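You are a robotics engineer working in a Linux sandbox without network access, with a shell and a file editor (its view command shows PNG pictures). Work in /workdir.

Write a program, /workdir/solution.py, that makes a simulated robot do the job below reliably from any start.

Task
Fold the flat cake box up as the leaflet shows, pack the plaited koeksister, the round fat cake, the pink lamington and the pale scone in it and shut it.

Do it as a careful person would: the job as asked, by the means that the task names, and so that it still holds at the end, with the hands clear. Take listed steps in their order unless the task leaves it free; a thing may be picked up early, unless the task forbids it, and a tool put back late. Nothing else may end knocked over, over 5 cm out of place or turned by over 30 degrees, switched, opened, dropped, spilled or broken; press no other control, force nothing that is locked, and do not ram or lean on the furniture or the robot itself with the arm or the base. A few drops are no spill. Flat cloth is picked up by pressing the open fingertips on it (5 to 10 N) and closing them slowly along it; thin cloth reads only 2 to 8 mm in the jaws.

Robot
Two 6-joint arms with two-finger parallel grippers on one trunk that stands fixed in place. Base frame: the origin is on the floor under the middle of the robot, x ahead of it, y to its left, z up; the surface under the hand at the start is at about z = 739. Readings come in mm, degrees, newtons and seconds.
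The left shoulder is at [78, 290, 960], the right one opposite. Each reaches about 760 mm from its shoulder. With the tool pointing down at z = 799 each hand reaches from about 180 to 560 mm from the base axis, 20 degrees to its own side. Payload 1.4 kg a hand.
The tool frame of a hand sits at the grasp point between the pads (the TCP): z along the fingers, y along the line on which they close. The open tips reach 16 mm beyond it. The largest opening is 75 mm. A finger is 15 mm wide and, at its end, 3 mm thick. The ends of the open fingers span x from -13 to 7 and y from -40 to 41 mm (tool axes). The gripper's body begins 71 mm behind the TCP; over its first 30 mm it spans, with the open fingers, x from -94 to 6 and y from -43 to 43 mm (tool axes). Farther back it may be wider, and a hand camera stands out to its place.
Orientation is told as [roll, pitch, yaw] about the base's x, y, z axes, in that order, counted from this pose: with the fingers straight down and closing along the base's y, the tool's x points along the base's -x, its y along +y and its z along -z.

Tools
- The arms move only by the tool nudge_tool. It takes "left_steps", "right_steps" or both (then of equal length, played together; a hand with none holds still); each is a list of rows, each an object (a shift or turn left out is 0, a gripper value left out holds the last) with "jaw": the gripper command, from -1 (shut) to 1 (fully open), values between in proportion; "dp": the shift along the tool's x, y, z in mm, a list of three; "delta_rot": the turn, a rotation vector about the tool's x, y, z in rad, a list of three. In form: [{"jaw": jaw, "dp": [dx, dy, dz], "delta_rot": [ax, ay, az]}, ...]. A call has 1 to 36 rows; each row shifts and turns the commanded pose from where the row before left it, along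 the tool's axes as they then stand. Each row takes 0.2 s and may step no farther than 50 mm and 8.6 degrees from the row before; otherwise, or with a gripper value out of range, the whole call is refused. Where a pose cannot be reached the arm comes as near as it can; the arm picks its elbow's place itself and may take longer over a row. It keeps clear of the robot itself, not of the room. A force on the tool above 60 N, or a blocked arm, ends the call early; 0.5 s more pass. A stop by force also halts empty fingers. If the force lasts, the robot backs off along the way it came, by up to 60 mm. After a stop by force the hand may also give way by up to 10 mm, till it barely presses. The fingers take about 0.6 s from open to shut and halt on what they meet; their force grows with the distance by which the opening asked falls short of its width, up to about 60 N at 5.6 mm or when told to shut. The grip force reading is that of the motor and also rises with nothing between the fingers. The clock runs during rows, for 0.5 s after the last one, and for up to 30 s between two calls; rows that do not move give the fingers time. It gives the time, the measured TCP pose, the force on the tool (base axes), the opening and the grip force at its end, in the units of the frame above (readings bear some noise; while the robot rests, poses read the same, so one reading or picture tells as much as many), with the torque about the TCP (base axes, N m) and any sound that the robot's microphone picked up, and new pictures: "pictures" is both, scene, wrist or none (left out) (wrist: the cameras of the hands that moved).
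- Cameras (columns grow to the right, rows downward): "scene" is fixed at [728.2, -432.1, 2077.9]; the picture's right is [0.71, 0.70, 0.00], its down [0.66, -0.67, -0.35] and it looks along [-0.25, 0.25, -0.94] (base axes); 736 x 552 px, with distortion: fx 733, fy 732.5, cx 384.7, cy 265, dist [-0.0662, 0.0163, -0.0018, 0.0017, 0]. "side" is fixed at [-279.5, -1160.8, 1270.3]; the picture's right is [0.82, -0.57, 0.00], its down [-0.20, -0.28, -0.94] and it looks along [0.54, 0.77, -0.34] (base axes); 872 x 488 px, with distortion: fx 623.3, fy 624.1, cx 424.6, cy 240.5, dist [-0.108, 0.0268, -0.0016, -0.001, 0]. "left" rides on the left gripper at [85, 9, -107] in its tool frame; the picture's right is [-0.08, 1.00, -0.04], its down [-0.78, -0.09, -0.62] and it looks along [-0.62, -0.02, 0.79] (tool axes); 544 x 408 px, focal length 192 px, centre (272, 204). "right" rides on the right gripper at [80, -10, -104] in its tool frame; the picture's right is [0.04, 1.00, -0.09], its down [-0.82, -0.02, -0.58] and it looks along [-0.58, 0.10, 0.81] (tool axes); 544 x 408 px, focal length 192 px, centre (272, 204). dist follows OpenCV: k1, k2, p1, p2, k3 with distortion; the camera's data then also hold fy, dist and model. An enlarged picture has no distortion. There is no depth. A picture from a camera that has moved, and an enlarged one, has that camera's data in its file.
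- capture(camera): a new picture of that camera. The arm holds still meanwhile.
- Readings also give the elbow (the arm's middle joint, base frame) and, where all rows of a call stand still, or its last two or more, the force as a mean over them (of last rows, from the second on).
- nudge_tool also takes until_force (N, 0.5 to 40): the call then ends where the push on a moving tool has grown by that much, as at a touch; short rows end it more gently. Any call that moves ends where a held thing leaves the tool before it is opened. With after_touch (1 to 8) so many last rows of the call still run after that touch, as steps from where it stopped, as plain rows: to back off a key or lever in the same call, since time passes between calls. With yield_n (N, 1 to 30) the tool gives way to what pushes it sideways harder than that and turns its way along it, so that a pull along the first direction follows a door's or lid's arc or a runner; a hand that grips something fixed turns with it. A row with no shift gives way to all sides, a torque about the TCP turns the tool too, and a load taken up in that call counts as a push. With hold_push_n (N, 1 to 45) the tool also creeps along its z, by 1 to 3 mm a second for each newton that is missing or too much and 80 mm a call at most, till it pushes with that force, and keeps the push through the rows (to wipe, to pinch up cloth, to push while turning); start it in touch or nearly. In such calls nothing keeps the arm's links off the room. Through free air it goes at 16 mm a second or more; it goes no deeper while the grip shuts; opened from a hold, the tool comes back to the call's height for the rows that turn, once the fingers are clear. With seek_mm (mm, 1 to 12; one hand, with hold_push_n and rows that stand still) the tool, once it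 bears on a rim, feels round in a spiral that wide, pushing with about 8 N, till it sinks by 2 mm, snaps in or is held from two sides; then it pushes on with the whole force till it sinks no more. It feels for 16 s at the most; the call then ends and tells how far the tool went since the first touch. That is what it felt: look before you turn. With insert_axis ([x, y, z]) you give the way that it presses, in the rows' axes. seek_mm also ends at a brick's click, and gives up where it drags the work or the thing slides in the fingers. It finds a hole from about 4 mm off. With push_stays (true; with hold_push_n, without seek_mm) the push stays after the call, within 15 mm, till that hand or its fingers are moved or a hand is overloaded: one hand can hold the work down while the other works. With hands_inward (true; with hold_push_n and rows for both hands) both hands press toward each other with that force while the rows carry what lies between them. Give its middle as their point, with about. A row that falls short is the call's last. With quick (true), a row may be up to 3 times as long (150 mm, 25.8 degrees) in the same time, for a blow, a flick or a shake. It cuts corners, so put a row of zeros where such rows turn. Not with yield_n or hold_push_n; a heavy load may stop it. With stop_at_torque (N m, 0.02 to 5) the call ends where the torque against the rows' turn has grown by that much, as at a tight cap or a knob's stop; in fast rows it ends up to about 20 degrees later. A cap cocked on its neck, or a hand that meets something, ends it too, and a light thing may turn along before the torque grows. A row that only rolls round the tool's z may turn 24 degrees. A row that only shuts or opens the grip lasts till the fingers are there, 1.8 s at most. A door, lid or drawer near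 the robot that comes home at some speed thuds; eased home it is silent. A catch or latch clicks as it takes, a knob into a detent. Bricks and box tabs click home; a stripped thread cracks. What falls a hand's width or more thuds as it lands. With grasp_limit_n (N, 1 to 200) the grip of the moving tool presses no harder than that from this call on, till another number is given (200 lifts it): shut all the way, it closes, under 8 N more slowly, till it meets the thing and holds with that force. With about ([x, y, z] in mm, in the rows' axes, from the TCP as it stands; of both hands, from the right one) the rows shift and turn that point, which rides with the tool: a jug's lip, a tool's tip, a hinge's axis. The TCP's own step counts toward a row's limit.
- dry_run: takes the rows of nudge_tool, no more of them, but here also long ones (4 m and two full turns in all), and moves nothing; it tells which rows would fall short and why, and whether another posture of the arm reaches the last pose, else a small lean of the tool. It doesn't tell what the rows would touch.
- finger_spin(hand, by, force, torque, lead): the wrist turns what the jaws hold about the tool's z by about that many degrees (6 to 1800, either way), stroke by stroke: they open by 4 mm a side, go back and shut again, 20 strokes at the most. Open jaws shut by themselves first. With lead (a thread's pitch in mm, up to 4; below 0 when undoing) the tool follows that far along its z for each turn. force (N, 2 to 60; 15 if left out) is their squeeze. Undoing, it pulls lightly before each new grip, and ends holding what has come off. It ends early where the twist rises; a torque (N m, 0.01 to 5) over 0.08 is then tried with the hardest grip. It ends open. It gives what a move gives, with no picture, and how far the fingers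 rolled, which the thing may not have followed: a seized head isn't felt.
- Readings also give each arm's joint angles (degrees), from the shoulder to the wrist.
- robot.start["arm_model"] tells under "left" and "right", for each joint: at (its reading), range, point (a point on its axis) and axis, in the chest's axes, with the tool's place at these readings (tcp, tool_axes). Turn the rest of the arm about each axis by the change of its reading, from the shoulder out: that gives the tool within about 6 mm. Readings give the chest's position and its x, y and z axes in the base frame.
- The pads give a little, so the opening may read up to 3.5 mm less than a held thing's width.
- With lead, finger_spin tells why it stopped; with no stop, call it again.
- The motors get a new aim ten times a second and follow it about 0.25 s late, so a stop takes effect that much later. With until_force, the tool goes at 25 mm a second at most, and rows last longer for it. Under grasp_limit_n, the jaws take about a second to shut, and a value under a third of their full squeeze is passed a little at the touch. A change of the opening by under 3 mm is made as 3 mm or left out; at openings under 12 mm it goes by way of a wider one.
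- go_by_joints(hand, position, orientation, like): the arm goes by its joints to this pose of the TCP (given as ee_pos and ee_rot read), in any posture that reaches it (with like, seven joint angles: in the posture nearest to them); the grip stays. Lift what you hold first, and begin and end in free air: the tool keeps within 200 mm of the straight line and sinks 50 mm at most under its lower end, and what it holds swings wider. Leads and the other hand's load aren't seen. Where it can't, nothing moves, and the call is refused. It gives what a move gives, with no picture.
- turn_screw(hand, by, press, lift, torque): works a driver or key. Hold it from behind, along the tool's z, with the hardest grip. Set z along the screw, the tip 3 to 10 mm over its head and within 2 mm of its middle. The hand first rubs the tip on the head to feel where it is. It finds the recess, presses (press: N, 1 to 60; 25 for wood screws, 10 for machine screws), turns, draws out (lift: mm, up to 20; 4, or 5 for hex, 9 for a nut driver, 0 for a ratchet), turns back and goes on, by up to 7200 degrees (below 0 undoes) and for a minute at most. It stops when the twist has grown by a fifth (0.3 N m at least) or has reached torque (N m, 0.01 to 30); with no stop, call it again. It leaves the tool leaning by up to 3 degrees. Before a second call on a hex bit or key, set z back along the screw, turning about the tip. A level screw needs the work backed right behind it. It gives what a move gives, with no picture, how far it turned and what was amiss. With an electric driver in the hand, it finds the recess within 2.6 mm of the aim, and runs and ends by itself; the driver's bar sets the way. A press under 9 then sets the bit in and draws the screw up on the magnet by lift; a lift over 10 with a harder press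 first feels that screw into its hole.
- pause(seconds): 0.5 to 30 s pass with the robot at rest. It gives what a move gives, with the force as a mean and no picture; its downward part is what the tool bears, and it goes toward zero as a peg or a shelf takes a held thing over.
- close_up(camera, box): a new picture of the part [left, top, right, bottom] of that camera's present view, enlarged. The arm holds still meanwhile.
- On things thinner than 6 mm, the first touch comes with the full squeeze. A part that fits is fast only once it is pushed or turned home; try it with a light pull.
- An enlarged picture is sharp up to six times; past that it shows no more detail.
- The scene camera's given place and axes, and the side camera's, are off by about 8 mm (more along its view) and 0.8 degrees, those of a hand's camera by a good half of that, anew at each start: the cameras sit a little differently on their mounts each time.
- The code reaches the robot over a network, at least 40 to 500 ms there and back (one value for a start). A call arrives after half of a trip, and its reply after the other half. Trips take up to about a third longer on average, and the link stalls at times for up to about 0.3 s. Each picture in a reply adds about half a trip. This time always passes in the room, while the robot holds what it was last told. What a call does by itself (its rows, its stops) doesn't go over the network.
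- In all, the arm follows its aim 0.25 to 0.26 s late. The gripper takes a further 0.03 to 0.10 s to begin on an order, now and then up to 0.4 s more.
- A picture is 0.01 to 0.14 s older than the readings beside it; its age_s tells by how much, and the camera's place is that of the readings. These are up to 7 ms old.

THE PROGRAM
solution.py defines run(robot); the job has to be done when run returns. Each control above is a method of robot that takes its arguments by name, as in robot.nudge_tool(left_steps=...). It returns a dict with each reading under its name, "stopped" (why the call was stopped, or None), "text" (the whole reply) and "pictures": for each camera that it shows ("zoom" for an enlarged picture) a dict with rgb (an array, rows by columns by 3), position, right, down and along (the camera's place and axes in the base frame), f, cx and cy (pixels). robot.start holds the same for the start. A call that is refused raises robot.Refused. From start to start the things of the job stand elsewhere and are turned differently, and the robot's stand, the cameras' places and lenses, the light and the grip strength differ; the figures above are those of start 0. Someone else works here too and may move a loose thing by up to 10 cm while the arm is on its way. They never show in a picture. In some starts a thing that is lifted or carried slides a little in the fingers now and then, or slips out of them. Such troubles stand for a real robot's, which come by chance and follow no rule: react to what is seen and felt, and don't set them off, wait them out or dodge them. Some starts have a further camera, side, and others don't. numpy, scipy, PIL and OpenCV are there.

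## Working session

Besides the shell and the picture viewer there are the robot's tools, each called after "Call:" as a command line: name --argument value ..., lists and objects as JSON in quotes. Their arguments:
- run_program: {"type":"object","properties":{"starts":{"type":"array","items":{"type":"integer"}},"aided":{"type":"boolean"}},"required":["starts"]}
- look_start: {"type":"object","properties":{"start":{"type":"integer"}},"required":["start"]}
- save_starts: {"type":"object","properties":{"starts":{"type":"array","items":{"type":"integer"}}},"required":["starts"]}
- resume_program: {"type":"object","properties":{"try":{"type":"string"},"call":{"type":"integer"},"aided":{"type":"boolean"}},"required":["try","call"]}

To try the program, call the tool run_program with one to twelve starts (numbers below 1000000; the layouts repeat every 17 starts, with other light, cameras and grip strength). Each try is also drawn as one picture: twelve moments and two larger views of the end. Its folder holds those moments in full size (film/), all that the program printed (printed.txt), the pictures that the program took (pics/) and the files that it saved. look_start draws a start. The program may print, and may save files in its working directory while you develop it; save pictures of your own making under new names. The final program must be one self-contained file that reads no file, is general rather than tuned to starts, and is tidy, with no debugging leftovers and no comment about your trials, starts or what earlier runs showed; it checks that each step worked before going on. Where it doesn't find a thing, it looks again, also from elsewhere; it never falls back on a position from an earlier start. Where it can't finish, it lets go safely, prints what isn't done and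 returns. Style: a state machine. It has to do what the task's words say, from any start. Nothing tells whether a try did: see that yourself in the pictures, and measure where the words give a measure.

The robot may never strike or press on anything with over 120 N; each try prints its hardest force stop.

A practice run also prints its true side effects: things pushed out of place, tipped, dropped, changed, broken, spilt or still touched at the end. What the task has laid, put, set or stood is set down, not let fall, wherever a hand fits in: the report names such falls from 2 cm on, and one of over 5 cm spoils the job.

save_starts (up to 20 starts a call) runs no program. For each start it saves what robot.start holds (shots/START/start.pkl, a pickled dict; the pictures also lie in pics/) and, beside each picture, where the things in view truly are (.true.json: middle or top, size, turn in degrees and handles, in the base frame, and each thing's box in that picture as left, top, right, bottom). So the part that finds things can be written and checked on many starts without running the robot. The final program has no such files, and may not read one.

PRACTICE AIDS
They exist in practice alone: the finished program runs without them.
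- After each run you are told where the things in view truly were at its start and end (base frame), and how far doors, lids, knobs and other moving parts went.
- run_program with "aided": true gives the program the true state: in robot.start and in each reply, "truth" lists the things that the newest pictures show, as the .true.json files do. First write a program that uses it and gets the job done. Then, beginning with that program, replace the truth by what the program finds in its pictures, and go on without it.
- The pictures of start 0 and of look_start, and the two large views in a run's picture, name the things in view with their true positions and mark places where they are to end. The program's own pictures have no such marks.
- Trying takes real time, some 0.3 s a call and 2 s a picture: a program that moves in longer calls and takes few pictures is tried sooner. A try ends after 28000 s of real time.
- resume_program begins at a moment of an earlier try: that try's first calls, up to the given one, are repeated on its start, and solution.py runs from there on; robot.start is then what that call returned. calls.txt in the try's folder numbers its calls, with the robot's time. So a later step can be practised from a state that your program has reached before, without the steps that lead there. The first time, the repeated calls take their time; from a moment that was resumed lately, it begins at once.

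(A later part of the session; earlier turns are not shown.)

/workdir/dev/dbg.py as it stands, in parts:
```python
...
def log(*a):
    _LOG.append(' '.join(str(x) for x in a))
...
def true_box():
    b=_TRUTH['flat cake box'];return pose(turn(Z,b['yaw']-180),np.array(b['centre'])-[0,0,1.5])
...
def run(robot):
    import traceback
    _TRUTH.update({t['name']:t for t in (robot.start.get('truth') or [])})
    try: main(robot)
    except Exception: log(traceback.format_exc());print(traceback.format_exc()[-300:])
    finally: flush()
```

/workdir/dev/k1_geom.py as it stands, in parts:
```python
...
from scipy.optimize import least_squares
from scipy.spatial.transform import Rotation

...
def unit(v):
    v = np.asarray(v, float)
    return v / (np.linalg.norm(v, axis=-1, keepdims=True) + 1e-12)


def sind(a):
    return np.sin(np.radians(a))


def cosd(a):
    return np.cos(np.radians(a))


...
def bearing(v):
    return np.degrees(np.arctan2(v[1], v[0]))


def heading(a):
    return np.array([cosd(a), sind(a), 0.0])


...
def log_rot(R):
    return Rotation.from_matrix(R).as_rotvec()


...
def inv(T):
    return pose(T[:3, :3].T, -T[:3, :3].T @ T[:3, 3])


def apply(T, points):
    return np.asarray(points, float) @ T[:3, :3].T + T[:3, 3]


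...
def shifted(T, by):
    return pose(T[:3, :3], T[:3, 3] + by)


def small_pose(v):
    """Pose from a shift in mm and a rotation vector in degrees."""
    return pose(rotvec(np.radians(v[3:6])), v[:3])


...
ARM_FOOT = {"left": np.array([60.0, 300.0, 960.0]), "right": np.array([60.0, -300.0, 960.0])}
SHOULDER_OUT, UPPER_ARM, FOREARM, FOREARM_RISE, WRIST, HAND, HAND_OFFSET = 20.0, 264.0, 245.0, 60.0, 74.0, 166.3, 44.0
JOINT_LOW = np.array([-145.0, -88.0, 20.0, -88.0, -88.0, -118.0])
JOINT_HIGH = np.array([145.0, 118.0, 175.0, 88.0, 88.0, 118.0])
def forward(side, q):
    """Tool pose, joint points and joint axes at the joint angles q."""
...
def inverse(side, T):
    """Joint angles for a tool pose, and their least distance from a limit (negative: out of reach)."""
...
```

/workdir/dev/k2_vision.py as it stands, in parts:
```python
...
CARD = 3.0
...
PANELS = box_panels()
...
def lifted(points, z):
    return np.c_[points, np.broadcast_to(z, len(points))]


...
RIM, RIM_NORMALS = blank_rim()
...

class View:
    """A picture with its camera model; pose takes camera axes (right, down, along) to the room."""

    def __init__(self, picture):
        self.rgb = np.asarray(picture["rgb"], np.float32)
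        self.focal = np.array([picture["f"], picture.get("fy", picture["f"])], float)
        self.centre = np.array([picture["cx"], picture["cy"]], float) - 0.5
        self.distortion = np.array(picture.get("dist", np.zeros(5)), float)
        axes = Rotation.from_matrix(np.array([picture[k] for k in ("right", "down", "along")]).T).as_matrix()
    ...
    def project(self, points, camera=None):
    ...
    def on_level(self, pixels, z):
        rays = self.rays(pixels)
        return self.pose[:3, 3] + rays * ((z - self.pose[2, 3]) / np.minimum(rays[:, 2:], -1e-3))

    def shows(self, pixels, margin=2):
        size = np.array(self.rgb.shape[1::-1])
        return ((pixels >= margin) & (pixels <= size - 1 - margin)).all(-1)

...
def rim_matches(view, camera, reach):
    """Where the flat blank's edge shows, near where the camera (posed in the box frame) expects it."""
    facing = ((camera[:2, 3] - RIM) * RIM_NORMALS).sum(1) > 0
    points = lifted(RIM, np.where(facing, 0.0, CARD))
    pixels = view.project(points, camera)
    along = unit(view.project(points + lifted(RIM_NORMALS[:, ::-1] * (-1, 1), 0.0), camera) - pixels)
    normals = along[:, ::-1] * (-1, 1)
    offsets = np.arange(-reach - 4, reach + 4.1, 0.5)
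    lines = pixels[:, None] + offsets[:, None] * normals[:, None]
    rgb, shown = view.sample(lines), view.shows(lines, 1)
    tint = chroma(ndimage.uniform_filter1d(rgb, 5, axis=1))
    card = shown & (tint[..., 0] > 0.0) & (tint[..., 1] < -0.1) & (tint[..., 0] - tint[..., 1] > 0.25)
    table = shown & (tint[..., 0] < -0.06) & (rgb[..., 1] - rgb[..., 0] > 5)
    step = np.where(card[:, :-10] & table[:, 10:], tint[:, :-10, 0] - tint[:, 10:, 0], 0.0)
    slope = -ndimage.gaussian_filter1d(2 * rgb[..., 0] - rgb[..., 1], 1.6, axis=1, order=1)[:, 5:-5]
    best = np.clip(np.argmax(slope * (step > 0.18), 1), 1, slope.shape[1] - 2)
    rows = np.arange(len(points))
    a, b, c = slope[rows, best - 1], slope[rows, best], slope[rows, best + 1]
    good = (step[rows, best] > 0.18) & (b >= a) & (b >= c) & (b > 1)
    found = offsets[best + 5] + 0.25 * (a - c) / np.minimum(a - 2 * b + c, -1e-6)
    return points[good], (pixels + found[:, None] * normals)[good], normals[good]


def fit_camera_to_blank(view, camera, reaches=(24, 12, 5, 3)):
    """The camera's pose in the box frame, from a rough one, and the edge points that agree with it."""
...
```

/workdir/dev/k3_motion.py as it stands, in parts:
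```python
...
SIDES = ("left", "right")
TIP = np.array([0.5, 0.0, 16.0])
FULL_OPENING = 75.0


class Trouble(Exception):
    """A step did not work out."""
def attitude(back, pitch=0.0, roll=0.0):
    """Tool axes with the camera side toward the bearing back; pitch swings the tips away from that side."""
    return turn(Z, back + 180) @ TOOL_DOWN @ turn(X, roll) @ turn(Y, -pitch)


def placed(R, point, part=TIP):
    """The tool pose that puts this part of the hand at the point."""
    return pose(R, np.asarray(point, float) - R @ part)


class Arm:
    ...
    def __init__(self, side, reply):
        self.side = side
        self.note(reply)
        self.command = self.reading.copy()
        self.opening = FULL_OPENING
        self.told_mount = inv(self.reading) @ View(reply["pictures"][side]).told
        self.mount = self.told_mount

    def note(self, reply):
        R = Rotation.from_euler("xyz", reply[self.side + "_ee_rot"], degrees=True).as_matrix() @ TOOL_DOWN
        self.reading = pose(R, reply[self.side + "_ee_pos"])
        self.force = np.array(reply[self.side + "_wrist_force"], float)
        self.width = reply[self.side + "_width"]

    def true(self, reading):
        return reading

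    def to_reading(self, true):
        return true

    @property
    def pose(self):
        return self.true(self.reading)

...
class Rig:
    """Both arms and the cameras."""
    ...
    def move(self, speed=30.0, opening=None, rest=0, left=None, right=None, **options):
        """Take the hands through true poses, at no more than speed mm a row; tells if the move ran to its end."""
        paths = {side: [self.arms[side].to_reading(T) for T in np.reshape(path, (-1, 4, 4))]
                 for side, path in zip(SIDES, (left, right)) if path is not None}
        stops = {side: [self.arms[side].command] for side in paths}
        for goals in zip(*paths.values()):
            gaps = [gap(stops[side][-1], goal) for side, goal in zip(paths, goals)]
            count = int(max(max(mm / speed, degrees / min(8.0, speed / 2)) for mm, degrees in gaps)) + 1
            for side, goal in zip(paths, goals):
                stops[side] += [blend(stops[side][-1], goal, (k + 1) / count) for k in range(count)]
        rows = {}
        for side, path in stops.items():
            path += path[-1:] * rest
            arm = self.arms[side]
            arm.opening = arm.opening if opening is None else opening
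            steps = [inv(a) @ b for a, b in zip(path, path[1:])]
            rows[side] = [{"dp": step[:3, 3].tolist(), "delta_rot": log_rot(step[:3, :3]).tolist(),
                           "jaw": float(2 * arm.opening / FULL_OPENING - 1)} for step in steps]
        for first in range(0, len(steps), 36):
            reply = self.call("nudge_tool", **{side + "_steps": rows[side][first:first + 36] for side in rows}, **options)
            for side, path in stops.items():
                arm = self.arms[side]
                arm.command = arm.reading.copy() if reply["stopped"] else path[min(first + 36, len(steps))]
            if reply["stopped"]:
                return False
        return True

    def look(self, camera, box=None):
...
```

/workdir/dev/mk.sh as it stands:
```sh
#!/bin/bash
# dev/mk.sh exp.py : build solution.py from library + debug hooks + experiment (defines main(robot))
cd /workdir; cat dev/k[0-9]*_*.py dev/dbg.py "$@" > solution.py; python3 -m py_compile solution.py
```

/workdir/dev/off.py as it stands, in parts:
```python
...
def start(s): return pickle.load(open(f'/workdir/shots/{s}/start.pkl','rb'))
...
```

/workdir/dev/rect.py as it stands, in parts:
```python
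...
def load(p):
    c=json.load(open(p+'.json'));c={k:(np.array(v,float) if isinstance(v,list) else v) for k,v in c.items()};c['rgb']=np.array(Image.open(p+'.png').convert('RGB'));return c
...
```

```bash
cd /workdir; python3 - <<'E'
s=open('dev/k3_motion.py').read()
a=s.index('        self.told_mount =');b=s.index('    def note(self')
s=s[:a]+'''        self.lens = View(reply["pictures"][side])
        self.told_mount = inv(self.reading) @ self.lens.told
        self.set_errors(np.zeros(len(ERROR_SPREAD)))

    def set_errors(self, errors):
        """Joint offsets, sag of the joints, and misplacement of the arm's foot and of its camera."""
        self.errors = errors
        values = ERROR_MEAN + errors * ERROR_SPREAD
        self.offsets, self.sag = values[:6], np.r_[0, values[6:10], 0]
        self.foot = pose(p=ARM_FOOT[self.side]) @ small_pose(values[10:16]) @ pose(p=-ARM_FOOT[self.side])
        self.mount = self.told_mount @ small_pose(values[16:22])

'''+s[b:]
s=s.replace('''        return reading

''','''        q = inverse(self.side, reading)[0]
        return self.foot @ forward(self.side, q + self.offsets + self.sag * weight_torques(self.side, q))[0]

''').replace('''    def to_reading(self, true):
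        return true
''','''    def joints(self, true):
        """Joint readings that give a true pose, and their least distance from a limit."""
        q, margin = inverse(self.side, inv(self.foot) @ true)
        q = q - self.offsets - self.sag * weight_torques(self.side, q)
        return q, min(margin, (q - JOINT_LOW).min(), (JOINT_HIGH - q).min())

    def to_reading(self, true):
        return forward(self.side, self.joints(true)[0])[0]
''').replace('''FULL_OPENING = 75.0
''','''FULL_OPENING = 75.0
ERROR_MEAN = np.r_[np.zeros(6), 0.05, 0.04, 0.45, 0.6, 0, 0, 0, 0, -0.8, 0, np.zeros(6)]
ERROR_SPREAD = np.r_[0.3, 0.7, 0.7, 2, 2, 3, 0.03, 0.03, 0.15, 0.3, 15, 15, 10, 0.4, 0.7, 1.5, 3, 3, 3, 0.35, 0.35, 0.35]
''')
s+='''
# ---------------------------------------------------------------- calibration on the flat blank

def tip_corners(width):
    return np.array([[5.5, sign * (width / 2 + 1.1), 15.7] for sign in (-1, 1)])


def find_tips(view, mount, width):
    """Pixels of the two dark fingertips against a lighter ground, or None."""
    found = []
    for corner in tip_corners(width):
        tip, shank = view.project(np.array([corner, corner - (4, 0, 25)]), mount)
        length, ahead = np.linalg.norm(tip - shank), unit(tip - shank)
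        rows, columns = np.indices(view.rgb.shape[:2])
        near = np.hypot(columns - tip[0], rows - tip[1]) < 1.1 * length
        grey = cv2.GaussianBlur(view.rgb[..., :2].mean(-1), (0, 0), 0.8)
        dark, light = np.percentile(grey[near], (2, 60))
        labels, count = ndimage.label(ndimage.binary_opening(near & (grey < (dark + light) / 2)))
        if count == 0 or light < 1.6 * dark:
            return None
        finger = np.argwhere(labels == 1 + np.argmax(np.bincount(labels.ravel())[1:]))[:, ::-1]
        reach = finger @ ahead
        end = finger[reach > reach.max() - 0.05 * length].mean(0)
        found.append(end + (reach.max() - end @ ahead) * ahead)
        if np.linalg.norm(found[-1] - tip) > 0.85 * length:
            return None
    return np.array(found)


def fit_arm(arm, sightings, tips):
    """Fit the arm's errors to (reading, camera pose) pairs and to its fingertips' pixels; gives the misses in mm."""
    def misses(errors):
        arm.set_errors(errors)
        parts = []
        for reading, camera in sightings:
            off = inv(arm.true(reading) @ pose(p=TIP)) @ camera @ inv(arm.mount) @ pose(p=TIP)
            parts.append(np.r_[off[:3, 3] / 0.7, np.degrees(log_rot(off[:3, :3])) / 0.15])
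        for view, width, pixels in tips:
            parts.append((view.project(tip_corners(width), arm.mount) - pixels).ravel() * 450 / view.focal[0])
        return np.concatenate(parts + [errors])

    fit = least_squares(misses, arm.errors, loss="soft_l1", f_scale=2.0, max_nfev=8)
    return 0.7 * np.linalg.norm(misses(fit.x)[:6 * len(sightings)].reshape(-1, 6)[:, :3], axis=1)


def survey_poses(arm, blank, count):
    """Varied hand poses above the blank from which its edge shows well, in a short order."""
    poses, joints = [], []
    for x, y, z in itertools.product((-40, 60), (-120, 0, 90, 180), (60, 130)):
        point = apply(blank, (x, y, z))
        for swing, pitch, roll in itertools.product((-80, -40, 0, 40, 80), (-10, 20, 45, 60), (-45, -20, 0, 20, 45)):
            T = placed(attitude(bearing(ARM_FOOT[arm.side] - point) + swing, pitch, roll), point)
            camera = T @ arm.mount
            if camera[2, 3] < blank[2, 3] + 60 or min(camera[0, 3], apply(T, (-44, 0, -200))[0]) < 215:
                continue
            q, margin = inverse(arm.side, T)
            if margin > 9:
                pixels = arm.lens.project(apply(blank, lifted(RIM[::4], CARD)), camera)
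                if (arm.lens.shows(pixels) & (pixels[:, 1] < arm.lens.centre[1] + 25)).mean() > 0.4:
                    poses.append(T)
                    joints.append(q * (1.5, 1.5, 1, 1, 1, 0.6))
    if len(poses) < count:
        raise Trouble("the %s hand can't get a look at the flat box" % arm.side)
    joints = np.array(joints)
    chosen = [int(np.argmin(np.linalg.norm(joints - joints.mean(0), axis=1)))]
    while len(chosen) < count:
        chosen.append(int(np.argmax(np.linalg.norm(joints[:, None] - joints[chosen], axis=2).min(1))))
    return [poses[k] for k in chosen[:1] + sorted(chosen[1:], key=lambda k: joints[k, 5])]


def joint_path(arm, goal, floor):
    """Poses from the present goal to a new one by way of the joints, with the tool no lower than floor."""
    a, b = arm.joints(arm.goal)[0], arm.joints(goal)[0]
    path = [arm.true(forward(arm.side, a + s * (b - a))[0]) for s in np.linspace(0, 1, 3 + int(np.abs(b - a).max() / 14))[1:-1]]
    return [shifted(T, max(0.0, floor - T[2, 3]) * Z) for T in path] + [goal]


def calibrate(rig, side, blank):
    arm, sightings, tips = rig.arms[side], [], []
    for T in survey_poses(arm, blank, 10):
        rig.move(45, FULL_OPENING, 1, **{side: joint_path(arm, T, blank[2, 3] + 75)})
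        view = rig.look(side)
        camera, matches = fit_camera_to_blank(view, inv(blank) @ view.pose)
        if camera is None or len(matches[0]) < 80:
            continue
        sightings.append((arm.reading, blank @ camera))
        view.pose = camera
        pixels = view.project(tip_corners(arm.width), arm.mount)
        behind = view.on_level(pixels, CARD)
        if len(tips) < 2 and (np.abs(behind[:, 0]) < 105).all() and (np.abs(behind[:, 1] + 70) < 190).all():
            close = rig.look(side, np.r_[pixels.mean(0) - (92, 69), pixels.mean(0) + (92, 69)])
            found = find_tips(close, arm.mount, arm.width)
            tips += [] if found is None else [(close, arm.width, found)]
        if len(sightings) in (1, 4):
            fit_arm(arm, sightings, tips)
    return fit_arm(arm, sightings, tips), tips

'''
open('dev/k3_motion.py','w').write(s)
s=open('dev/k1_geom.py').read()
s+='''
def weight_torques(side, q):
    """Rough torque of the arm's own weight about each joint, in N m."""
    _, points, axes = forward(side, q)
    middles = np.array([points[0], *((points[1:4] + points[2:5]) / 2), points[4], points[4] + 75 * axes[5]])
    weights = 9.81e-3 * np.array([0, 1.3, 0.85, 0.46, 0.35, 0.7])
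    levers = np.cumsum((weights[:, None] * middles)[::-1], 0)[::-1] - np.cumsum(weights[::-1])[::-1, None] * points
    return levers[:, 0] * axes[:, 1] - levers[:, 1] * axes[:, 0]

'''
open('dev/k1_geom.py','w').write(s)
s=open('dev/k2_vision.py').read()
s=s.replace('found = offsets[best + 5] + 0.25','found = offsets[best + 5] + EDGE_BIAS + 0.25').replace('class View:','EDGE_BIAS = 0.25\n\n\nclass View:')
open('dev/k2_vision.py','w').write(s)
E
cat > dev/e3.py <<'E'
def main(robot):
    import time
    rig=Rig(robot);B=true_box()
    park={'left':placed(attitude(180),[270,330,960]),'right':placed(attitude(150),[250,-420,980])}
    for side,other in (('left','right'),('right','left')):
        rig.move(45,**{other:joint_path(rig.arms[other],park[other],830)})
        t0=time.process_time();m,tips=calibrate(rig,side,B);a=rig.arms[side]
        log('CAL',side,time.process_time()-t0,m,[(v.project(tip_corners(w),a.mount)-p).ravel() for v,w,p in tips]);log('ERR',side,a.errors.round(4).tolist())
    def P(p,back,pitch=0,roll=0,part=TIP): return B@placed(attitude(back,pitch,roll),p,part)
    # left hand holds the bottom down
    rig.move(45,0,right=joint_path(rig.right,P([100,-120,80],200),830))
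    rig.move(45,0,left=joint_path(rig.left,P([-30,55,40],130,35),790))
    for z in (10,6,4,2,0,-2,-4): rig.move(10,rest=2,left=P([-30,55,z],130,35))
    # right hand: straight edge against the far side's edge
    c=np.array([6,0,16.])
    rig.move(45,0,right=joint_path(rig.right,P([150,-20,30],180,-5),790))
    log(rig.right.joints(P([150,-20,0],180,-5)))
    for z in (6,3,1,-1,-3): rig.move(10,rest=2,right=P([148,-20,z],180,-5,part=c))
    for x in (144,140,137,134,131): rig.move(5,rest=2,right=P([x,-20,-1],180,-5,part=c))
    rig.look('right');rig.look('left')
    for a in (5,10,20,30):
        rig.move(3,rest=2,right=P([86.5+45*cosd(a),-20,51*sind(a)],180,-5,part=c))
    rig.look('right');rig.look('left')
E
dev/mk.sh dev/e3.py
```

```text
(no output)
```

Call:
run_program --starts '[11]' --aided true

```text
start 11: the program ran to its end; ended at 90 s after 71 calls; force stops 1, the hardest at 82 N; side effects: none; picture: runs/005_start11/film.png
truly, at the start (base frame, mm): flat cake box middle [319.0, -180.0, 744.0], turned 174.0 degrees; plaited koeksister middle [436.0, 146.0, 757.0], turned -55.0 degrees; flat cake box inside top [319.0, -182.0, 745.0], turned 174.0 degrees; round fat cake middle [459.0, 204.0, 760.0], turned 74.0 degrees; pink lamington middle [543.0, 244.0, 759.0], turned -170.0 degrees; pale scone middle [608.0, 321.0, 760.0], turned -160.0 degrees; flat cake box front wall middle [330.0, -74.0, 744.0], turned to -0.0 degrees (shut 90.0, open 0.0); flat cake box wall top middle [333.0, -45.0, 744.0], turned to -0.0 degrees (shut 90.0, open 0.0); flat cake box inner wall middle [336.0, -17.0, 744.0], turned to -0.0 degrees (shut 90.0, open 0.0); flat cake box right front ear middle [219.0, -62.0, 744.0], turned to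 -0.0 degrees (shut 90.0, open 0.0); flat cake box left front ear middle [441.0, -85.0, 744.0], turned to -0.0 degrees (shut 90.0, open 0.0); flat cake box right side middle [208.0, -169.0, 744.0], turned to -0.0 degrees (shut 90.0, open 0.0); flat cake box left side middle [431.0, -192.0, 744.0], turned to -0.0 degrees (shut 90.0, open 0.0); flat cake box back wall middle [308.0, -287.0, 744.0], turned to -0.0 degrees (shut 90.0, open 0.0); flat cake box right back ear middle [197.0, -275.0, 744.0], turned to 0.0 degrees (shut 90.0, open 0.0); flat cake box left back ear middle [420.0, -298.0, 744.0], turned to 0.0 degrees (shut 90.0, open 0.0)
truly, at the end (base frame, mm): flat cake box middle [299.0, -221.0, 744.0], turned 166.0 degrees; plaited koeksister middle [436.0, 146.0, 757.0], turned -55.0 degrees; flat cake box inside top [298.0, -223.0, 745.0], turned 166.0 degrees; round fat cake middle [459.0, 204.0, 760.0], turned 74.0 degrees; pink lamington middle [543.0, 244.0, 759.0], turned -170.0 degrees; pale scone middle [608.0, 321.0, 760.0], turned -160.0 degrees; flat cake box left side middle [408.0, -248.0, 744.0], turned to -0.0 degrees (shut 90.0, open 0.0); flat cake box left front ear middle [433.0, -143.0, 744.0], turned to 0.0 degrees (shut 90.0, open 0.0); flat cake box left back ear middle [382.0, -352.0, 744.0], turned to 0.3 degrees (shut 90.0, open 0.0); flat cake box right back ear middle [165.0, -298.0, 744.0], turned to 0.0 degrees (shut 90.0, open 0.0); flat cake box front wall middle [324.0, -117.0, 744.0], turned to 0.0 degrees (shut 90.0, open 0.0); flat cake box back wall middle [273.0, -326.0, 744.0], turned to 0.0 degrees (shut 90.0, open 0.0); flat cake box right side middle [190.0, -195.0, 744.0], turned to 0.0 degrees (shut 90.0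, open 0.0); flat cake box right lid wing middle [150.0, -404.0, 744.0], turned to -0.0 degrees (shut 90.0, open 0.0); flat cake box wall top middle [331.0, -89.0, 744.0], turned to 0.0 degrees (shut 90.0, open 0.0); flat cake box lid middle [249.0, -425.0, 744.0], turned to 0.0 degrees (shut 90.0, open 0.0)
truly, parts that move: flat cake box front wall turns from 90 (shut) to 0 (open) degrees: -0 at the start, -0 to -0 on the way, 0 at the end; flat cake box wall top turns from 90 (shut) to 0 (open) degrees: -0 at the start, -0 to -0 on the way, 0 at the end; flat cake box inner wall turns from 90 (shut) to 0 (open) degrees: -0 at the start, -0 to -0 on the way, -0 at the end; flat cake box right front ear turns from 90 (shut) to 0 (open) degrees: -0 at the start, -0 to -0 on the way, 0 at the end; flat cake box left front ear turns from 90 (shut) to 0 (open) degrees: -0 at the start, -0 to -0 on the way, 0 at the end; flat cake box right side turns from 90 (shut) to 0 (open) degrees: -0 at the start, -0 to -0 on the way, 0 at the end; flat cake box left side turns from 90 (shut) to 0 (open) degrees: -0 at the start, -0.1 to -0 on the way, -0 at the end; flat cake box back wall turns from 90 (shut) to 0 (open) degrees: -0 at the start, -0 to -0 on the way, 0 at the end
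```

```bash
cd /workdir; cat > dev/last.sh <<'E'
#!/bin/bash
ls -d /workdir/runs/* | sort | tail -1
E
chmod +x dev/last.sh; d=$(dev/last.sh); grep -v '^#' $d/log.txt; tail -24 $d/log.txt
```

```text
CAL left 0.529502274 [23.9] []
ERR left [1.1729, 1.674, 1.6151, 1.0945, 5.5497, 6.8499, 0.6727, 0.3023, 0.0465, -0.1703, 5.3076, 17.3915, -3.6051, 0.3136, 1.6778, 6.9602, 0.2307, -1.2682, -2.9791, -1.4219, -1.0066, 0.2418]
CAL right 1.1290391410000002 [ 8.7 18.6  4.3  4.4  5.2  3.9] []
ERR right [0.4126, -2.2447, -0.5794, 3.8289, -3.2801, 1.363, -13.4109, -0.123, -0.8611, -0.4303, 3.2522, -2.4597, -0.5025, -7.7385, -0.4021, 2.309, 2.2174, -11.5634, 5.7974, -0.6908, -0.1684, -0.0712]
(array([12.1, 55.6, 84.9, 42.2,  1.4, 17.2]), np.float64(38.18070900353794))
#45 t60 l[-15.6 241.4 89.9] F[4 -4 0] w0 |box 301,-224,744 y-14 !left hand out of reach, approached as far as the arm can: row 3 (row 3: the arm
#46 t62 l[-36.2 224.8 72.2] F[3 -4 0] w0 |box 301,-224,744 y-14
#47 t63 l[-37.2 222.8 71.6] F[3 -3 0] w0 |box 301,-224,744 y-14
#48 t64 l[-38.2 222.1 70.6] F[4 -4 -1] w0 |box 301,-224,744 y-14
#49 t66 l[-40. 222.1 68.8] F[-8 11 -1] w0 |box 301,-224,744 y-14
#50 t67 l[-40. 221.6 69. ] F[3 -4 0] w0 |box 301,-224,744 y-14
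#51 t68 l[-39.9 220.7 69.3] F[4 -5 0] w0 |box 301,-224,744 y-14
#52 t70 l[-40. 220.5 68.4] F[2 -1 0] w0 |box 301,-224,744 y-14
#53 t71 r[156.8 5.6 36.7] F[-4 -3 2] w0 |box 301,-223,744 y-14 !right hand out of reach, approached as far as the arm can: row 4 (row 4: the arm
(array([12.1, 55.6, 84.9, 42.2,  1.4, 17.2]), np.float64(38.18070900353794))
#54 t72 r[156.8 5.6 36.7] F[-3 -2 3] w0 |box 301,-223,744 y-14 !right hand out of reach, approached as far as the arm can: row 1 (row 1: the arm
#55 t73 r[157. 5.7 36.6] F[-2 -2 3] w0 |box 301,-223,744 y-14
#56 t74 r[157. 5.7 36.6] F[-2 -3 3] w0 |box 301,-223,744 y-14
#57 t76 r[157. 5.7 36.6] F[-2 -2 3] w0 |box 301,-223,744 y-14
#58 t77 r[157. 5.7 36.6] F[-2 -3 3] w0 |box 301,-223,744 y-14
#59 t78 r[156.9 5.9 36.7] F[2 -1 3] w0 |box 301,-223,744 y-14
#60 t79 r[156.2 6. 36.4] F[7 0 2] w0 |box 301,-223,744 y-14
#61 t81 r[155.2 4.8 36.1] F[4 0 3] w0 |box 301,-222,744 y-14
#62 t82 r[154.9 5.6 35.9] F[4 0 2] w0 |box 300,-222,744 y-14
#63 t83 r[154.4 5.4 35.4] F[4 0 2] w0 |box 299,-221,744 y-14
#66 t85 r[143.8 6.4 35.6] F[2 2 0] w0 |box 299,-221,744 y-14
#67 t86 r[141.3 5. 36.4] F[1 0 0] w0 |box 299,-221,744 y-14
#68 t88 r[139.7 5.3 45.3] F[2 0 0] w0 |box 299,-221,744 y-14
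#69 t90 r[137.5 6.4 54.2] F[3 0 0] w0 |box 299,-221,744 y-14
```

```bash
cd /workdir; d=$(dev/last.sh); grep '^#' $d/log.txt | head -26 | cut -c1-150; python3 -c "
import pickle
R=pickle.load(open('$d/rec.pkl','rb'))
seen=set()
for r in R:
    for l in r['text'].split('\n'):
        if ('reach' in l or 'stop' in l) and l[-60:] not in seen: seen.add(l[-60:]);print(r['n'],l[:400])
"
```

```text
#1 t3 r[-41.2 -245.8 236. ] F[3 -1 2] w75 |box 319,-180,744 y-6
#2 t8 l[60.1 90.8 62.6] F[-3 2 0] w75 |box 319,-180,744 y-6
#4 t13 l[65.4 125.1 64.7] F[-1 3 0] w75 |box 319,-180,744 y-6 !left hand out of reach, approached as far as the arm can: row 21 (row 21: the ar
#6 t14 l[65.4 126.3 66. ] F[0 4 0] w75 |box 319,-180,744 y-6 !left hand out of reach, approached as far as the arm can: row 1 (row 1: the arm
#8 t15 l[78.3 113.3 59.5] F[1 -8 2] w75 |box 319,-180,744 y-6 !left hand out of reach, approached as far as the arm can: row 1 (row 1: the arm
#10 t16 l[78.1 113.4 59.1] F[1 -5 1] w75 |box 319,-180,744 y-6 !left hand out of reach, approached as far as the arm can: row 1 (row 1: the arm
#12 t18 l[77.6 108. 54.3] F[2 -6 1] w75 |box 319,-180,744 y-6 !left hand out of reach, approached as far as the arm can: row 1 (row 1: the arm
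#14 t19 l[77.6 108.1 54.1] F[1 -4 2] w75 |box 319,-180,744 y-6 !left hand out of reach, approached as far as the arm can: row 1 (row 1: the arm
#16 t20 l[77.6 108.1 54.1] F[1 -4 2] w75 |box 319,-180,744 y-6 !left hand out of reach, approached as far as the arm can: row 1 (row 1: the arm
#18 t22 l[-17.7 140.2 59.9] F[-3 4 -1] w75 |box 319,-180,744 y-6 !left hand out of reach, approached as far as the arm can: row 10 (row 10: the ar
#20 t24 l[-33.3 158.5 53. ] F[2 -4 -1] w75 |box 319,-180,744 y-6 !left hand out of reach, approached as far as the arm can: row 3 (row 3: the arm
#22 t26 l[-32.5 271. 61.7] F[-3 3 1] w75 |box 319,-180,744 y-6 !left hand out of reach, approached as far as the arm can: row 4 (row 4: the arm
#23 t28 r[-7.9 -46.4 96.4] F[0 0 4] w75 |box 319,-180,744 y-6 !right hand out of reach, approached as far as the arm can: row 9 (row 9: the arm
#26 t34 r[-17.2 -168.6 161.1] F[5 -1 1] w75 |box 319,-180,744 y-6
#28 t36 r[89.6 -31.4 125.4] F[-5 0 1] w75 |box 319,-180,744 y-6 !right hand out of reach, approached as far as the arm can: row 8 (row 8: the arm
#30 t38 r[89.8 -31.4 125.5] F[2 0 0] w75 |box 319,-180,744 y-6 !right hand out of reach, approached as far as the arm can: row 1 (row 1: the arm
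#32 t39 r[83.2 -24. 132.8] F[2 0 2] w75 |box 319,-180,744 y-6 !right hand out of reach, approached as far as the arm can: row 1 (row 1: the arm
#34 t43 r[100.4 -125. 33.4] F[7 4 19] w73 |box 301,-225,744 y-15
#36 t47 r[228.6 -17.2 59.8] F[-3 -3 13] w74 |box 301,-225,744 y-15 !right hand out of reach, approached as far as the arm can: row 14 (row 14: joint
#38 t50 r[227.7 3.5 18.8] F[-4 -11 27] w73 |box 301,-225,744 y-15
#40 t52 r[173. -2.7 26.2] F[-5 0 0] w75 |box 301,-225,744 y-15
#42 t54 r[184.9 -32.2 19.9] F[0 0 3] w75 |box 301,-224,744 y-14 STOP:stopped in row 6 (right hand): the force
#44 t59 r[123.8 -63.6 63.8] F[5 1 -4] w0 |box 301,-224,744 y-14
#45 t60 l[-15.6 241.4 89.9] F[4 -4 0] w0 |box 301,-224,744 y-14 !left hand out of reach, approached as far as the arm can: row 3 (row 3: the arm
#46 t62 l[-36.2 224.8 72.2] F[3 -4 0] w0 |box 301,-224,744 y-14
#47 t63 l[-37.2 222.8 71.6] F[3 -3 0] w0 |box 301,-224,744 y-14
4 left hand out of reach, approached as far as the arm can: row 21 (row 21: the arm would meet the robot's body; short by 8.0 mm and 5.0 degrees)
6 left hand out of reach, approached as far as the arm can: row 1 (row 1: the arm can't take that pose from this posture; short by 6.0 mm and 4.0 degrees)
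8 left hand out of reach, approached as far as the arm can: row 1 (row 1: the arm would meet the robot's body; short by 10.0 mm and 3.0 degrees)
10 left hand out of reach, approached as far as the arm can: row 1 (row 1: the arm can't take that pose from this posture; short by 27.0 mm and 6.0 degrees)
12 left hand out of reach, approached as far as the arm can: row 1 (row 1: the arm would meet the robot's body; short by 7.0 mm and 3.0 degrees)
14 left hand out of reach, approached as far as the arm can: row 1 (row 1: the arm can't take that pose from this posture; short by 8.0 mm and 7.0 degrees)
16 left hand out of reach, approached as far as the arm can: row 1 (row 1: the arm would meet the robot's body; short by 25.0 mm and 4.0 degrees)
18 left hand out of reach, approached as far as the arm can: row 10 (row 10: the arm would meet the robot's body; short by 20.0 mm and 5.0 degrees)
20 left hand out of reach, approached as far as the arm can: row 3 (row 3: the arm would meet the robot's body; short by 3.0 mm and 2.0 degrees)
22 left hand out of reach, approached as far as the arm can: row 4 (row 4: the arm would meet the robot's body; short by 14.0 mm and 7.0 degrees)
23 right hand out of reach, approached as far as the arm can: row 9 (row 9: the arm would meet the other arm; short by 34.0 mm and 2.0 degrees)
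28 right hand out of reach, approached as far as the arm can: row 8 (row 8: the arm would meet the other arm; short by 12.0 mm and 1.0 degrees)
30 right hand out of reach, approached as far as the arm can: row 1 (row 1: the arm would meet the other arm; short by 28.0 mm and 6.0 degrees)
32 right hand out of reach, approached as far as the arm can: row 1 (row 1: the arm would meet the other arm; short by 16.0 mm and 7.0 degrees)
36 right hand out of reach, approached as far as the arm can: row 14 (row 14: joint 4 at its end (1 is at the shoulder); short by 8.0 mm and 2.0 degrees)
42 stops so far: 1, the hardest at 82 N
42 stopped in row 6 (right hand): the force on the tool passed its limit at 82 N (the readings are from after the stop); the commanded pose is now the measured one
45 left hand out of reach, approached as far as the arm can: row 3 (row 3: the arm would meet the other arm; short by 13.0 mm and 2.0 degrees)
53 right hand out of reach, approached as far as the arm can: row 4 (row 4: the arm would meet the other arm; short by 34.0 mm and 5.0 degrees)
54 right hand out of reach, approached as far as the arm can: row 1 (row 1: the arm would meet the other arm; short by 9.0 mm and 0.0 degrees)
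```

View /workdir/runs/005_start11/film.png

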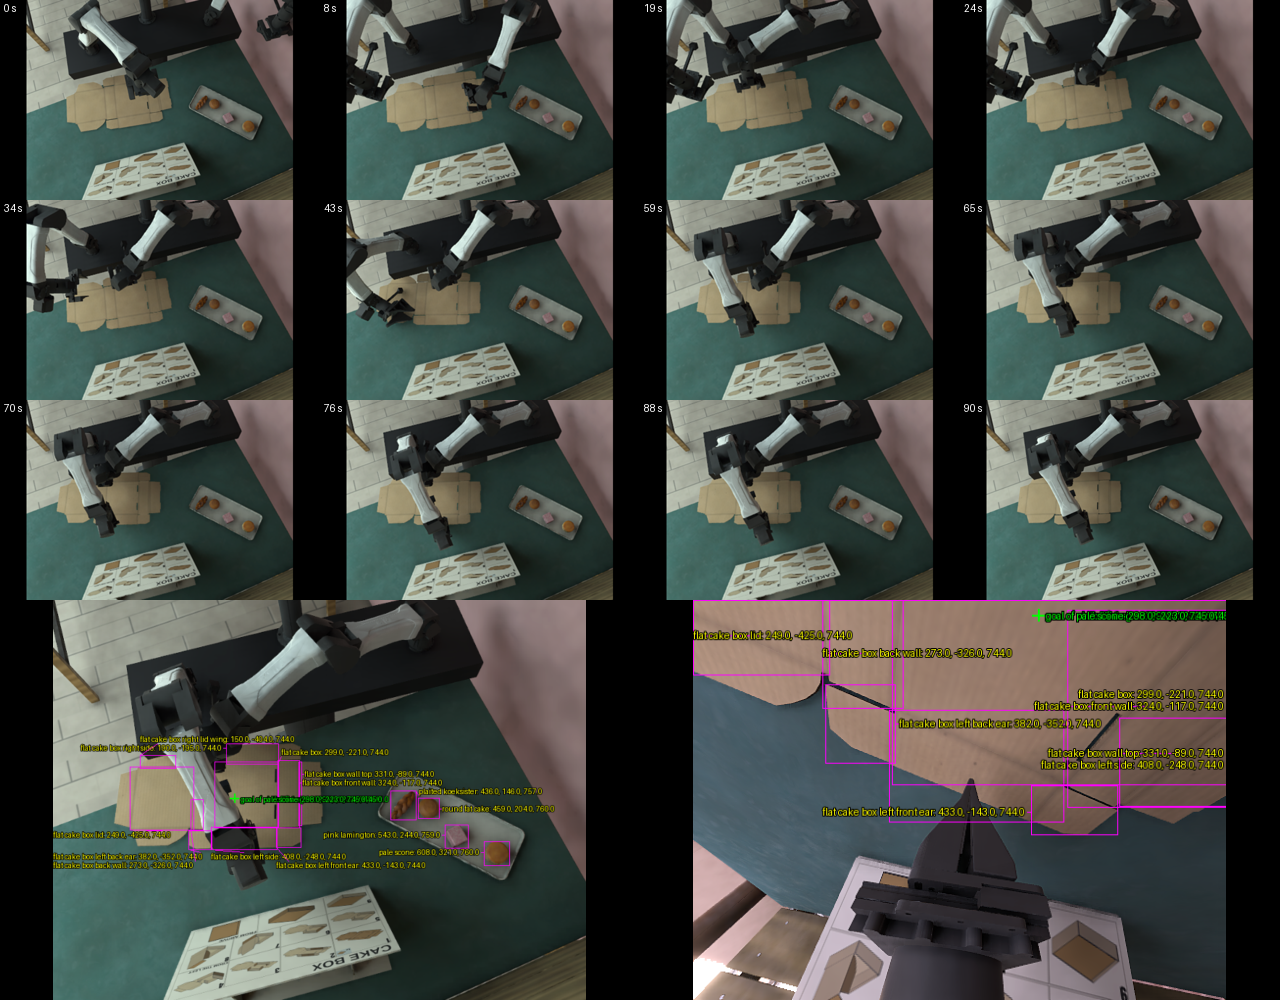

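```bash
cd /workdir
python3 - <<'E'
s=open('/workdir/dev/k3_motion.py').read()
s=s.replace('''            for side, path in stops.items():
                arm = self.arms[side]
                arm.command = arm.reading.copy() if reply["stopped"] else path[min(first + 36, len(steps))]
            if reply["stopped"]:
''','''            short = [line for line in reply["text"].splitlines() if "out of reach" in line]
            for side, path in stops.items():
                arm = self.arms[side]
                arm.command = arm.reading.copy() if reply["stopped"] or short else path[min(first + 36, len(steps))]
            if short:
                raise Trouble(short[0])
            if reply["stopped"]:
''')
open('/workdir/dev/k3_motion.py','w').write(s)
E
cat > dev/e4.py <<'E'
def main(robot):
    import re
    rig=Rig(robot);rng=np.random.default_rng(0);out=[]
    rig.move(45,0,left=placed(attitude(130,15),[330,80,900]),right=placed(attitude(190,15),[380,-250,900]))
    def dry(paths):
        kw={}
        for h,p in paths.items():
            p=[rig.arms[h].command]+[rig.arms[h].to_reading(T) for T in p];paths[h]=p
            kw[h+'_steps']=[{'dp':(inv(a)@b)[:3,3].tolist(),'delta_rot':log_rot((inv(a)@b)[:3,:3]).tolist()} for a,b in zip(p,p[1:])]
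        t=robot.dry_run(**kw)['text'];m=re.search(r'\(row (\d+): ([^;]*)',t)
        out.append((paths,t,rig.left.opening));return t
    def rnd(h,p):
        while True:
            R=attitude(bearing(ARM_FOOT[h]-p)+rng.uniform(-95,95),rng.uniform(-25,60),rng.uniform(-45,45));T=placed(R,p)
            if inverse(h,T)[1]>12: return T
    for op in (0,75):
      rig.move(45,op,3,left=rig.left.goal,right=rig.right.goal)
      n=0
      while n<(170 if op==0 else 40):
        p=np.array([rng.uniform(330,430),rng.uniform(-150,0),rng.uniform(760,800)])
        L=rnd('left',p);Rr=rnd('right',p+rng.uniform(-15,15,3));d=heading(rng.uniform(-140,-40))
        if (L[:3,2]-Rr[:3,2])@d<rng.uniform(-.3,1.2) or inverse('right',shifted(Rr,d*230))[1]<3: continue
        n+=1;t=dry({'left':[L]*36,'right':[shifted(Rr,d*s) for s in np.r_[230,np.linspace(1,0,35)**1.6*200]]})
        if n<3: log(t)
    for n in range(100):
        p=np.array([rng.uniform(380,430),rng.uniform(-150,0),rng.uniform(750,880)])
        if n==0: rig.move(45,0,right=placed(attitude(140,15),[350,-520,900]),left=rig.left.goal)
        L=rnd('left',p);dry({'left':[shifted(L,-X*s) for s in np.linspace(0,280,36)]})
    _pk.dump(out,open('dry.pkl','wb'))
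E
dev/mk.sh dev/e4.py; cat > dev/t.py <<'E'
exec(open('dev/off.py').read())
for s,px in ((0,[(80,215),(165,312)]),(3,[(183,219),(520,124)]),(4,[(113,404),(222,436)]),(10,[(172,527),(342,492),(73,190)])):
    print(s,View(start(s)['pictures']['scene']).on_level(np.array(px,float),893).round().tolist())
E
python3 dev/t.py
```

```text
0 [[-41.0, -431.0, 893.0], [210.0, -438.0, 893.0]]
3 [[208.0, -391.0, 893.0], [200.0, 397.0, 893.0]]
4 [[-14.0, -427.0, 893.0], [223.0, -423.0, 893.0]]
10 [[-117.0, -343.0, 893.0], [161.0, -437.0, 893.0], [-65.0, 390.0, 893.0]]
```

Call:
run_program --starts '[4]'

```text
start 4: the program ran to its end; ended at 91 s after 314 calls; force stops 0; side effects: none; picture: runs/006_start4/film.png
truly, at the start (base frame, mm): flat cake box middle [428.0, -132.0, 735.0], turned -179.0 degrees; plaited koeksister middle [394.0, 350.0, 748.0], turned -134.0 degrees; flat cake box inside top [428.0, -134.0, 737.0], turned -179.0 degrees; round fat cake middle [446.0, 316.0, 752.0], turned 173.0 degrees; pink lamington middle [529.0, 281.0, 751.0], turned 37.0 degrees; pale scone middle [607.0, 281.0, 752.0], turned 91.0 degrees; flat cake box right front ear middle [314.0, -28.0, 735.0], turned to -0.0 degrees (shut 90.0, open 0.0); flat cake box right side middle [316.0, -135.0, 735.0], turned to 0.0 degrees (shut 90.0, open 0.0); flat cake box front wall middle [425.0, -25.0, 735.0], turned to -0.0 degrees (shut 90.0, open 0.0); flat cake box wall top middle [425.0, 4.0, 735.0], turned to -0.0 degrees (shut 90.0, open 0.0); flat cake box inner wall middle [424.0, 32.0, 735.0], turned to -0.0 degrees (shut 90.0, open 0.0); flat cake box right back ear middle [319.0, -242.0, 735.0], turned to 0.0 degrees (shut 90.0, open 0.0);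 flat cake box back wall middle [431.0, -239.0, 735.0], turned to -0.0 degrees (shut 90.0, open 0.0); flat cake box left front ear middle [537.0, -22.0, 735.0], turned to -0.0 degrees (shut 90.0, open 0.0); flat cake box left side middle [540.0, -129.0, 735.0], turned to 0.0 degrees (shut 90.0, open 0.0); enamel cake tray middle [509.0, 306.0, 740.0], turned -106.0 degrees
truly, at the end (base frame, mm): flat cake box middle [428.0, -132.0, 735.0], turned -179.0 degrees; plaited koeksister middle [394.0, 350.0, 748.0], turned -134.0 degrees; flat cake box inside top [428.0, -134.0, 737.0], turned -179.0 degrees; round fat cake middle [446.0, 316.0, 752.0], turned 173.0 degrees; pink lamington middle [529.0, 281.0, 751.0], turned 37.0 degrees; pale scone middle [607.0, 281.0, 752.0], turned 91.0 degrees; flat cake box inner wall middle [424.0, 32.0, 735.0], turned to -0.0 degrees (shut 90.0, open 0.0); flat cake box right front ear middle [314.0, -28.0, 735.0], turned to -0.0 degrees (shut 90.0, open 0.0); flat cake box lid flap middle [436.0, -439.0, 735.0], turned to 0.0 degrees (shut 90.0, open 0.0); flat cake box wall top middle [425.0, 4.0, 735.0], turned to -0.0 degrees (shut 90.0, open 0.0); flat cake box front wall middle [425.0, -25.0, 735.0], turned to -0.0 degrees (shut 90.0, open 0.0); flat cake box right lid wing middle [332.0, -347.0, 735.0], turned to 0.0 degrees (shut 90.0, open 0.0); flat cake box lid middle [434.0, -341.0, 735.0], turned to 0.0 degrees (shut 90.0, open 0.0); flat cake box right side middle [316.0, -135.0, 735.0], turned to 0.0 degrees (shut 90.0, open 0.0); flat cake box left front ear middle [537.0, -22.0, 735.0], turned to -0.0 degrees (shut 90.0, open 0.0); flat cake box left lid wing middle [535.0, -342.0, 735.0], turned to 0.0 degrees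 (shut 90.0, open 0.0)
truly, parts that move: flat cake box right front ear turns from 90 (shut) to 0 (open) degrees: -0 at the start, -0 to -0 on the way, -0 at the end; flat cake box right side turns from 90 (shut) to 0 (open) degrees: 0 at the start, 0 to 0 on the way, 0 at the end; flat cake box front wall turns from 90 (shut) to 0 (open) degrees: -0 at the start, -0 to -0 on the way, -0 at the end; flat cake box wall top turns from 90 (shut) to 0 (open) degrees: -0 at the start, -0 to -0 on the way, -0 at the end; flat cake box inner wall turns from 90 (shut) to 0 (open) degrees: -0 at the start, -0 to -0 on the way, -0 at the end; flat cake box right back ear turns from 90 (shut) to 0 (open) degrees: 0 at the start, 0 to 0 on the way, 0 at the end; flat cake box back wall turns from 90 (shut) to 0 (open) degrees: -0 at the start, -0 to -0 on the way, -0 at the end; flat cake box left front ear turns from 90 (shut) to 0 (open) degrees: -0 at the start, -0 to -0 on the way, -0 at the end
```

```bash
cd /workdir; cat >> dev/k1_geom.py <<'E'

def beads(a, b, radius, step):
    """A row of balls (x, y, z, radius) from a to b."""
    count = int(np.linalg.norm(np.subtract(b, a)) / step) + 2
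    return np.c_[np.linspace(a, b, count), np.full(count, radius)]


def finger_balls():
    """One finger, its pad in the plane y = 0."""
    rows = []
    for z in (14.7, 12, 9, 5.5, 2, -2, -6, -11, -17, -24, -32, -41, -50, -60):
        radius = np.interp(-z, (-16, 8, 48, 70), (1.2, 3.2, 10, 10))
        heel = np.interp(-z, (-16, 28, 42), (-5, -55, -94))
        rows.append(beads((6 - radius, radius, z), (heel + radius, radius, z), radius, max(3.5, 1.5 * radius)))
    return np.concatenate(rows)


FINGER_BALLS = finger_balls()
PALM_BALLS = np.concatenate([beads((-84, y, -80), (-4, y, -80), 11, 16) for y in (-33, -11, 11, 33)]
                            + [beads((-44, 0, -110), (-44, 0, -175), 31, 20), beads((-84, 0, -92), (-84, 0, -105), 13, 20)])


def hand_balls(opening, camera):
    finger = FINGER_BALLS + (0, opening / 2, 0, 0)
    eye = camera[:3, 3] - 12 * camera[:3, 2]
    return np.concatenate([finger, finger * (1, -1, 1, 1), PALM_BALLS, beads((-15, 0, -125), eye, 7, 12), [[*eye, 18]]])


def arm_balls(side, q, hand):
    """Balls that fill the whole arm at the joint angles q."""
    T, points, axes = forward(side, q)
    rise = FOREARM_RISE * (sind(q[1] + q[2] - 90) * heading(q[0]) + cosd(q[1] + q[2] - 90) * Z)
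    return np.concatenate([np.c_[apply(T, hand[:, :3]), hand[:, 3]],
                           beads(points[4] - 55 * axes[4], points[4] - 72 * axes[4], 33, 30),
                           beads(points[3] - 8 * axes[3], points[3] + 8 * axes[3], 36, 30),
                           beads(points[2] + rise, points[3], 31, 25), beads(points[1], points[2], 42, 40)])


def ball_gap(a, b):
    return (cdist(a[:, :3], b[:, :3]) - a[:, 3:] - b[:, 3]).min()

E
sed -i 's/^from scipy.spatial.transform import Rotation/from scipy.spatial.distance import cdist\n&/' dev/k1_geom.py
cat > dev/t.py <<'E'
exec(open('dev/off.py').read())
import re,collections
D=pickle.load(open('runs/006_start4/dry.pkl','rb'));st=start(4);M={h:Arm(h,st).mount for h in SIDES}
nf=len(FINGER_BALLS)*2;nh=len(hand_balls(0,M['left']))
def part(i): return 'finger' if i<nf else 'palm' if i<nf+len(PALM_BALLS) else 'cam' if i<nh else 'wrist' if i<nh+4 else 'arm'
G=collections.defaultdict(list);P=[]
for paths,t,op in D:
    m=re.search(r'\(row (\d+): ([^;]*)',t)
    if not m: G['none'].append((0,0));continue
    k=int(m.group(1))
    if k<2: continue
    def balls(h,k): return arm_balls(h,inverse(h,paths[h][k])[0],hand_balls(op,M[h]))
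    if 'other arm' in m.group(2) and len(paths)==2:
        a,b=balls('left',k),balls('right',k);d=cdist(a[:,:3],b[:,:3])-a[:,3:]-b[:,3];i,j=np.unravel_index(d.argmin(),d.shape)
        G[tuple(sorted((part(i),part(j))))].append((d.min(),ball_gap(balls('left',k-1),balls('right',k-1))))
    elif 'body' in m.group(2) and len(paths)==1: P.append((balls('left',k),balls('left',k-1)))
    else: G[m.group(2)].append((0,0))
for k,v in G.items(): v=np.array(v);print(k,len(v),'fail at',np.percentile(v[:,0],(0,10,50,90,100)).round(),'ok at',np.percentile(v[:,1],(0,10,50,90,100)).round())
def dist(b,x): return (np.hypot(np.maximum(b[:,0]-x[0],0),np.maximum(b[:,2]-x[1],0))-b[:,3])[:-8].min()-10
s=least_squares(lambda x:[(dist(a,x)+dist(b,x))/2 for a,b in P],[185,860],loss='soft_l1',f_scale=3);print(len(P),s.x,np.sort(s.fun).round())
E
python3 dev/t.py
```

```text
none 106 fail at [0. 0. 0. 0. 0.] ok at [0. 0. 0. 0. 0.]
('wrist', 'wrist') 10 fail at [-16. -16.  -7.   2.   6.] ok at [-15. -11.   2.  11.  13.]
('palm', 'palm') 24 fail at [-26. -24. -15.  -9.  -0.] ok at [-26. -23. -16.  -5.   6.]
('cam', 'cam') 1 fail at [-6. -6. -6. -6. -6.] ok at [-9. -9. -9. -9. -9.]
('finger', 'palm') 31 fail at [-35. -27. -17. -12.  -3.] ok at [-36. -25. -17.  -7.   3.]
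('finger', 'wrist') 1 fail at [-18. -18. -18. -18. -18.] ok at [6. 6. 6. 6. 6.]
('palm', 'wrist') 4 fail at [-11.  -7.  -0.   1.   2.] ok at [-8. -5.  3.  8.  9.]
('cam', 'wrist') 3 fail at [-0.  1.  4.  4.  5.] ok at [ 3.  4.  8. 10. 10.]
('cam', 'palm') 9 fail at [-38. -34. -19. -15. -15.] ok at [-39. -31. -20. -14. -14.]
('finger', 'finger') 6 fail at [-17. -17. -16. -11.  -8.] ok at [-17. -17. -14.  -6.  -1.]
joint 6 at its end (1 is at the shoulder) 5 fail at [0. 0. 0. 0. 0.] ok at [0. 0. 0. 0. 0.]
92 [149.   854.18] [-24. -21. -14. -11. -11. -10. -10. -10.  -8.  -7.  -7.  -7.  -7.  -6.  -6.  -6.  -6.  -6.  -6.  -5.  -5.  -5.  -4.  -4.  -4.  -4.  -4.  -4.  -4.  -3.  -3.  -3.  -2.
  -2.  -2.  -2.  -2.  -1.  -1.  -1.  -1.  -1.  -0.  -0.  -0.  -0.   0.   0.   0.   1.   1.   1.   1.   1.   1.   1.   1.   1.   2.   2.   2.   2.   2.   2.   3.   3.
   3.   3.   3.   3.   3.   3.   4.   4.   4.   4.   4.   5.   5.   5.   5.   5.   5.   6.   6.   6.   6.   6.   6.   6.   8.  11.]
```

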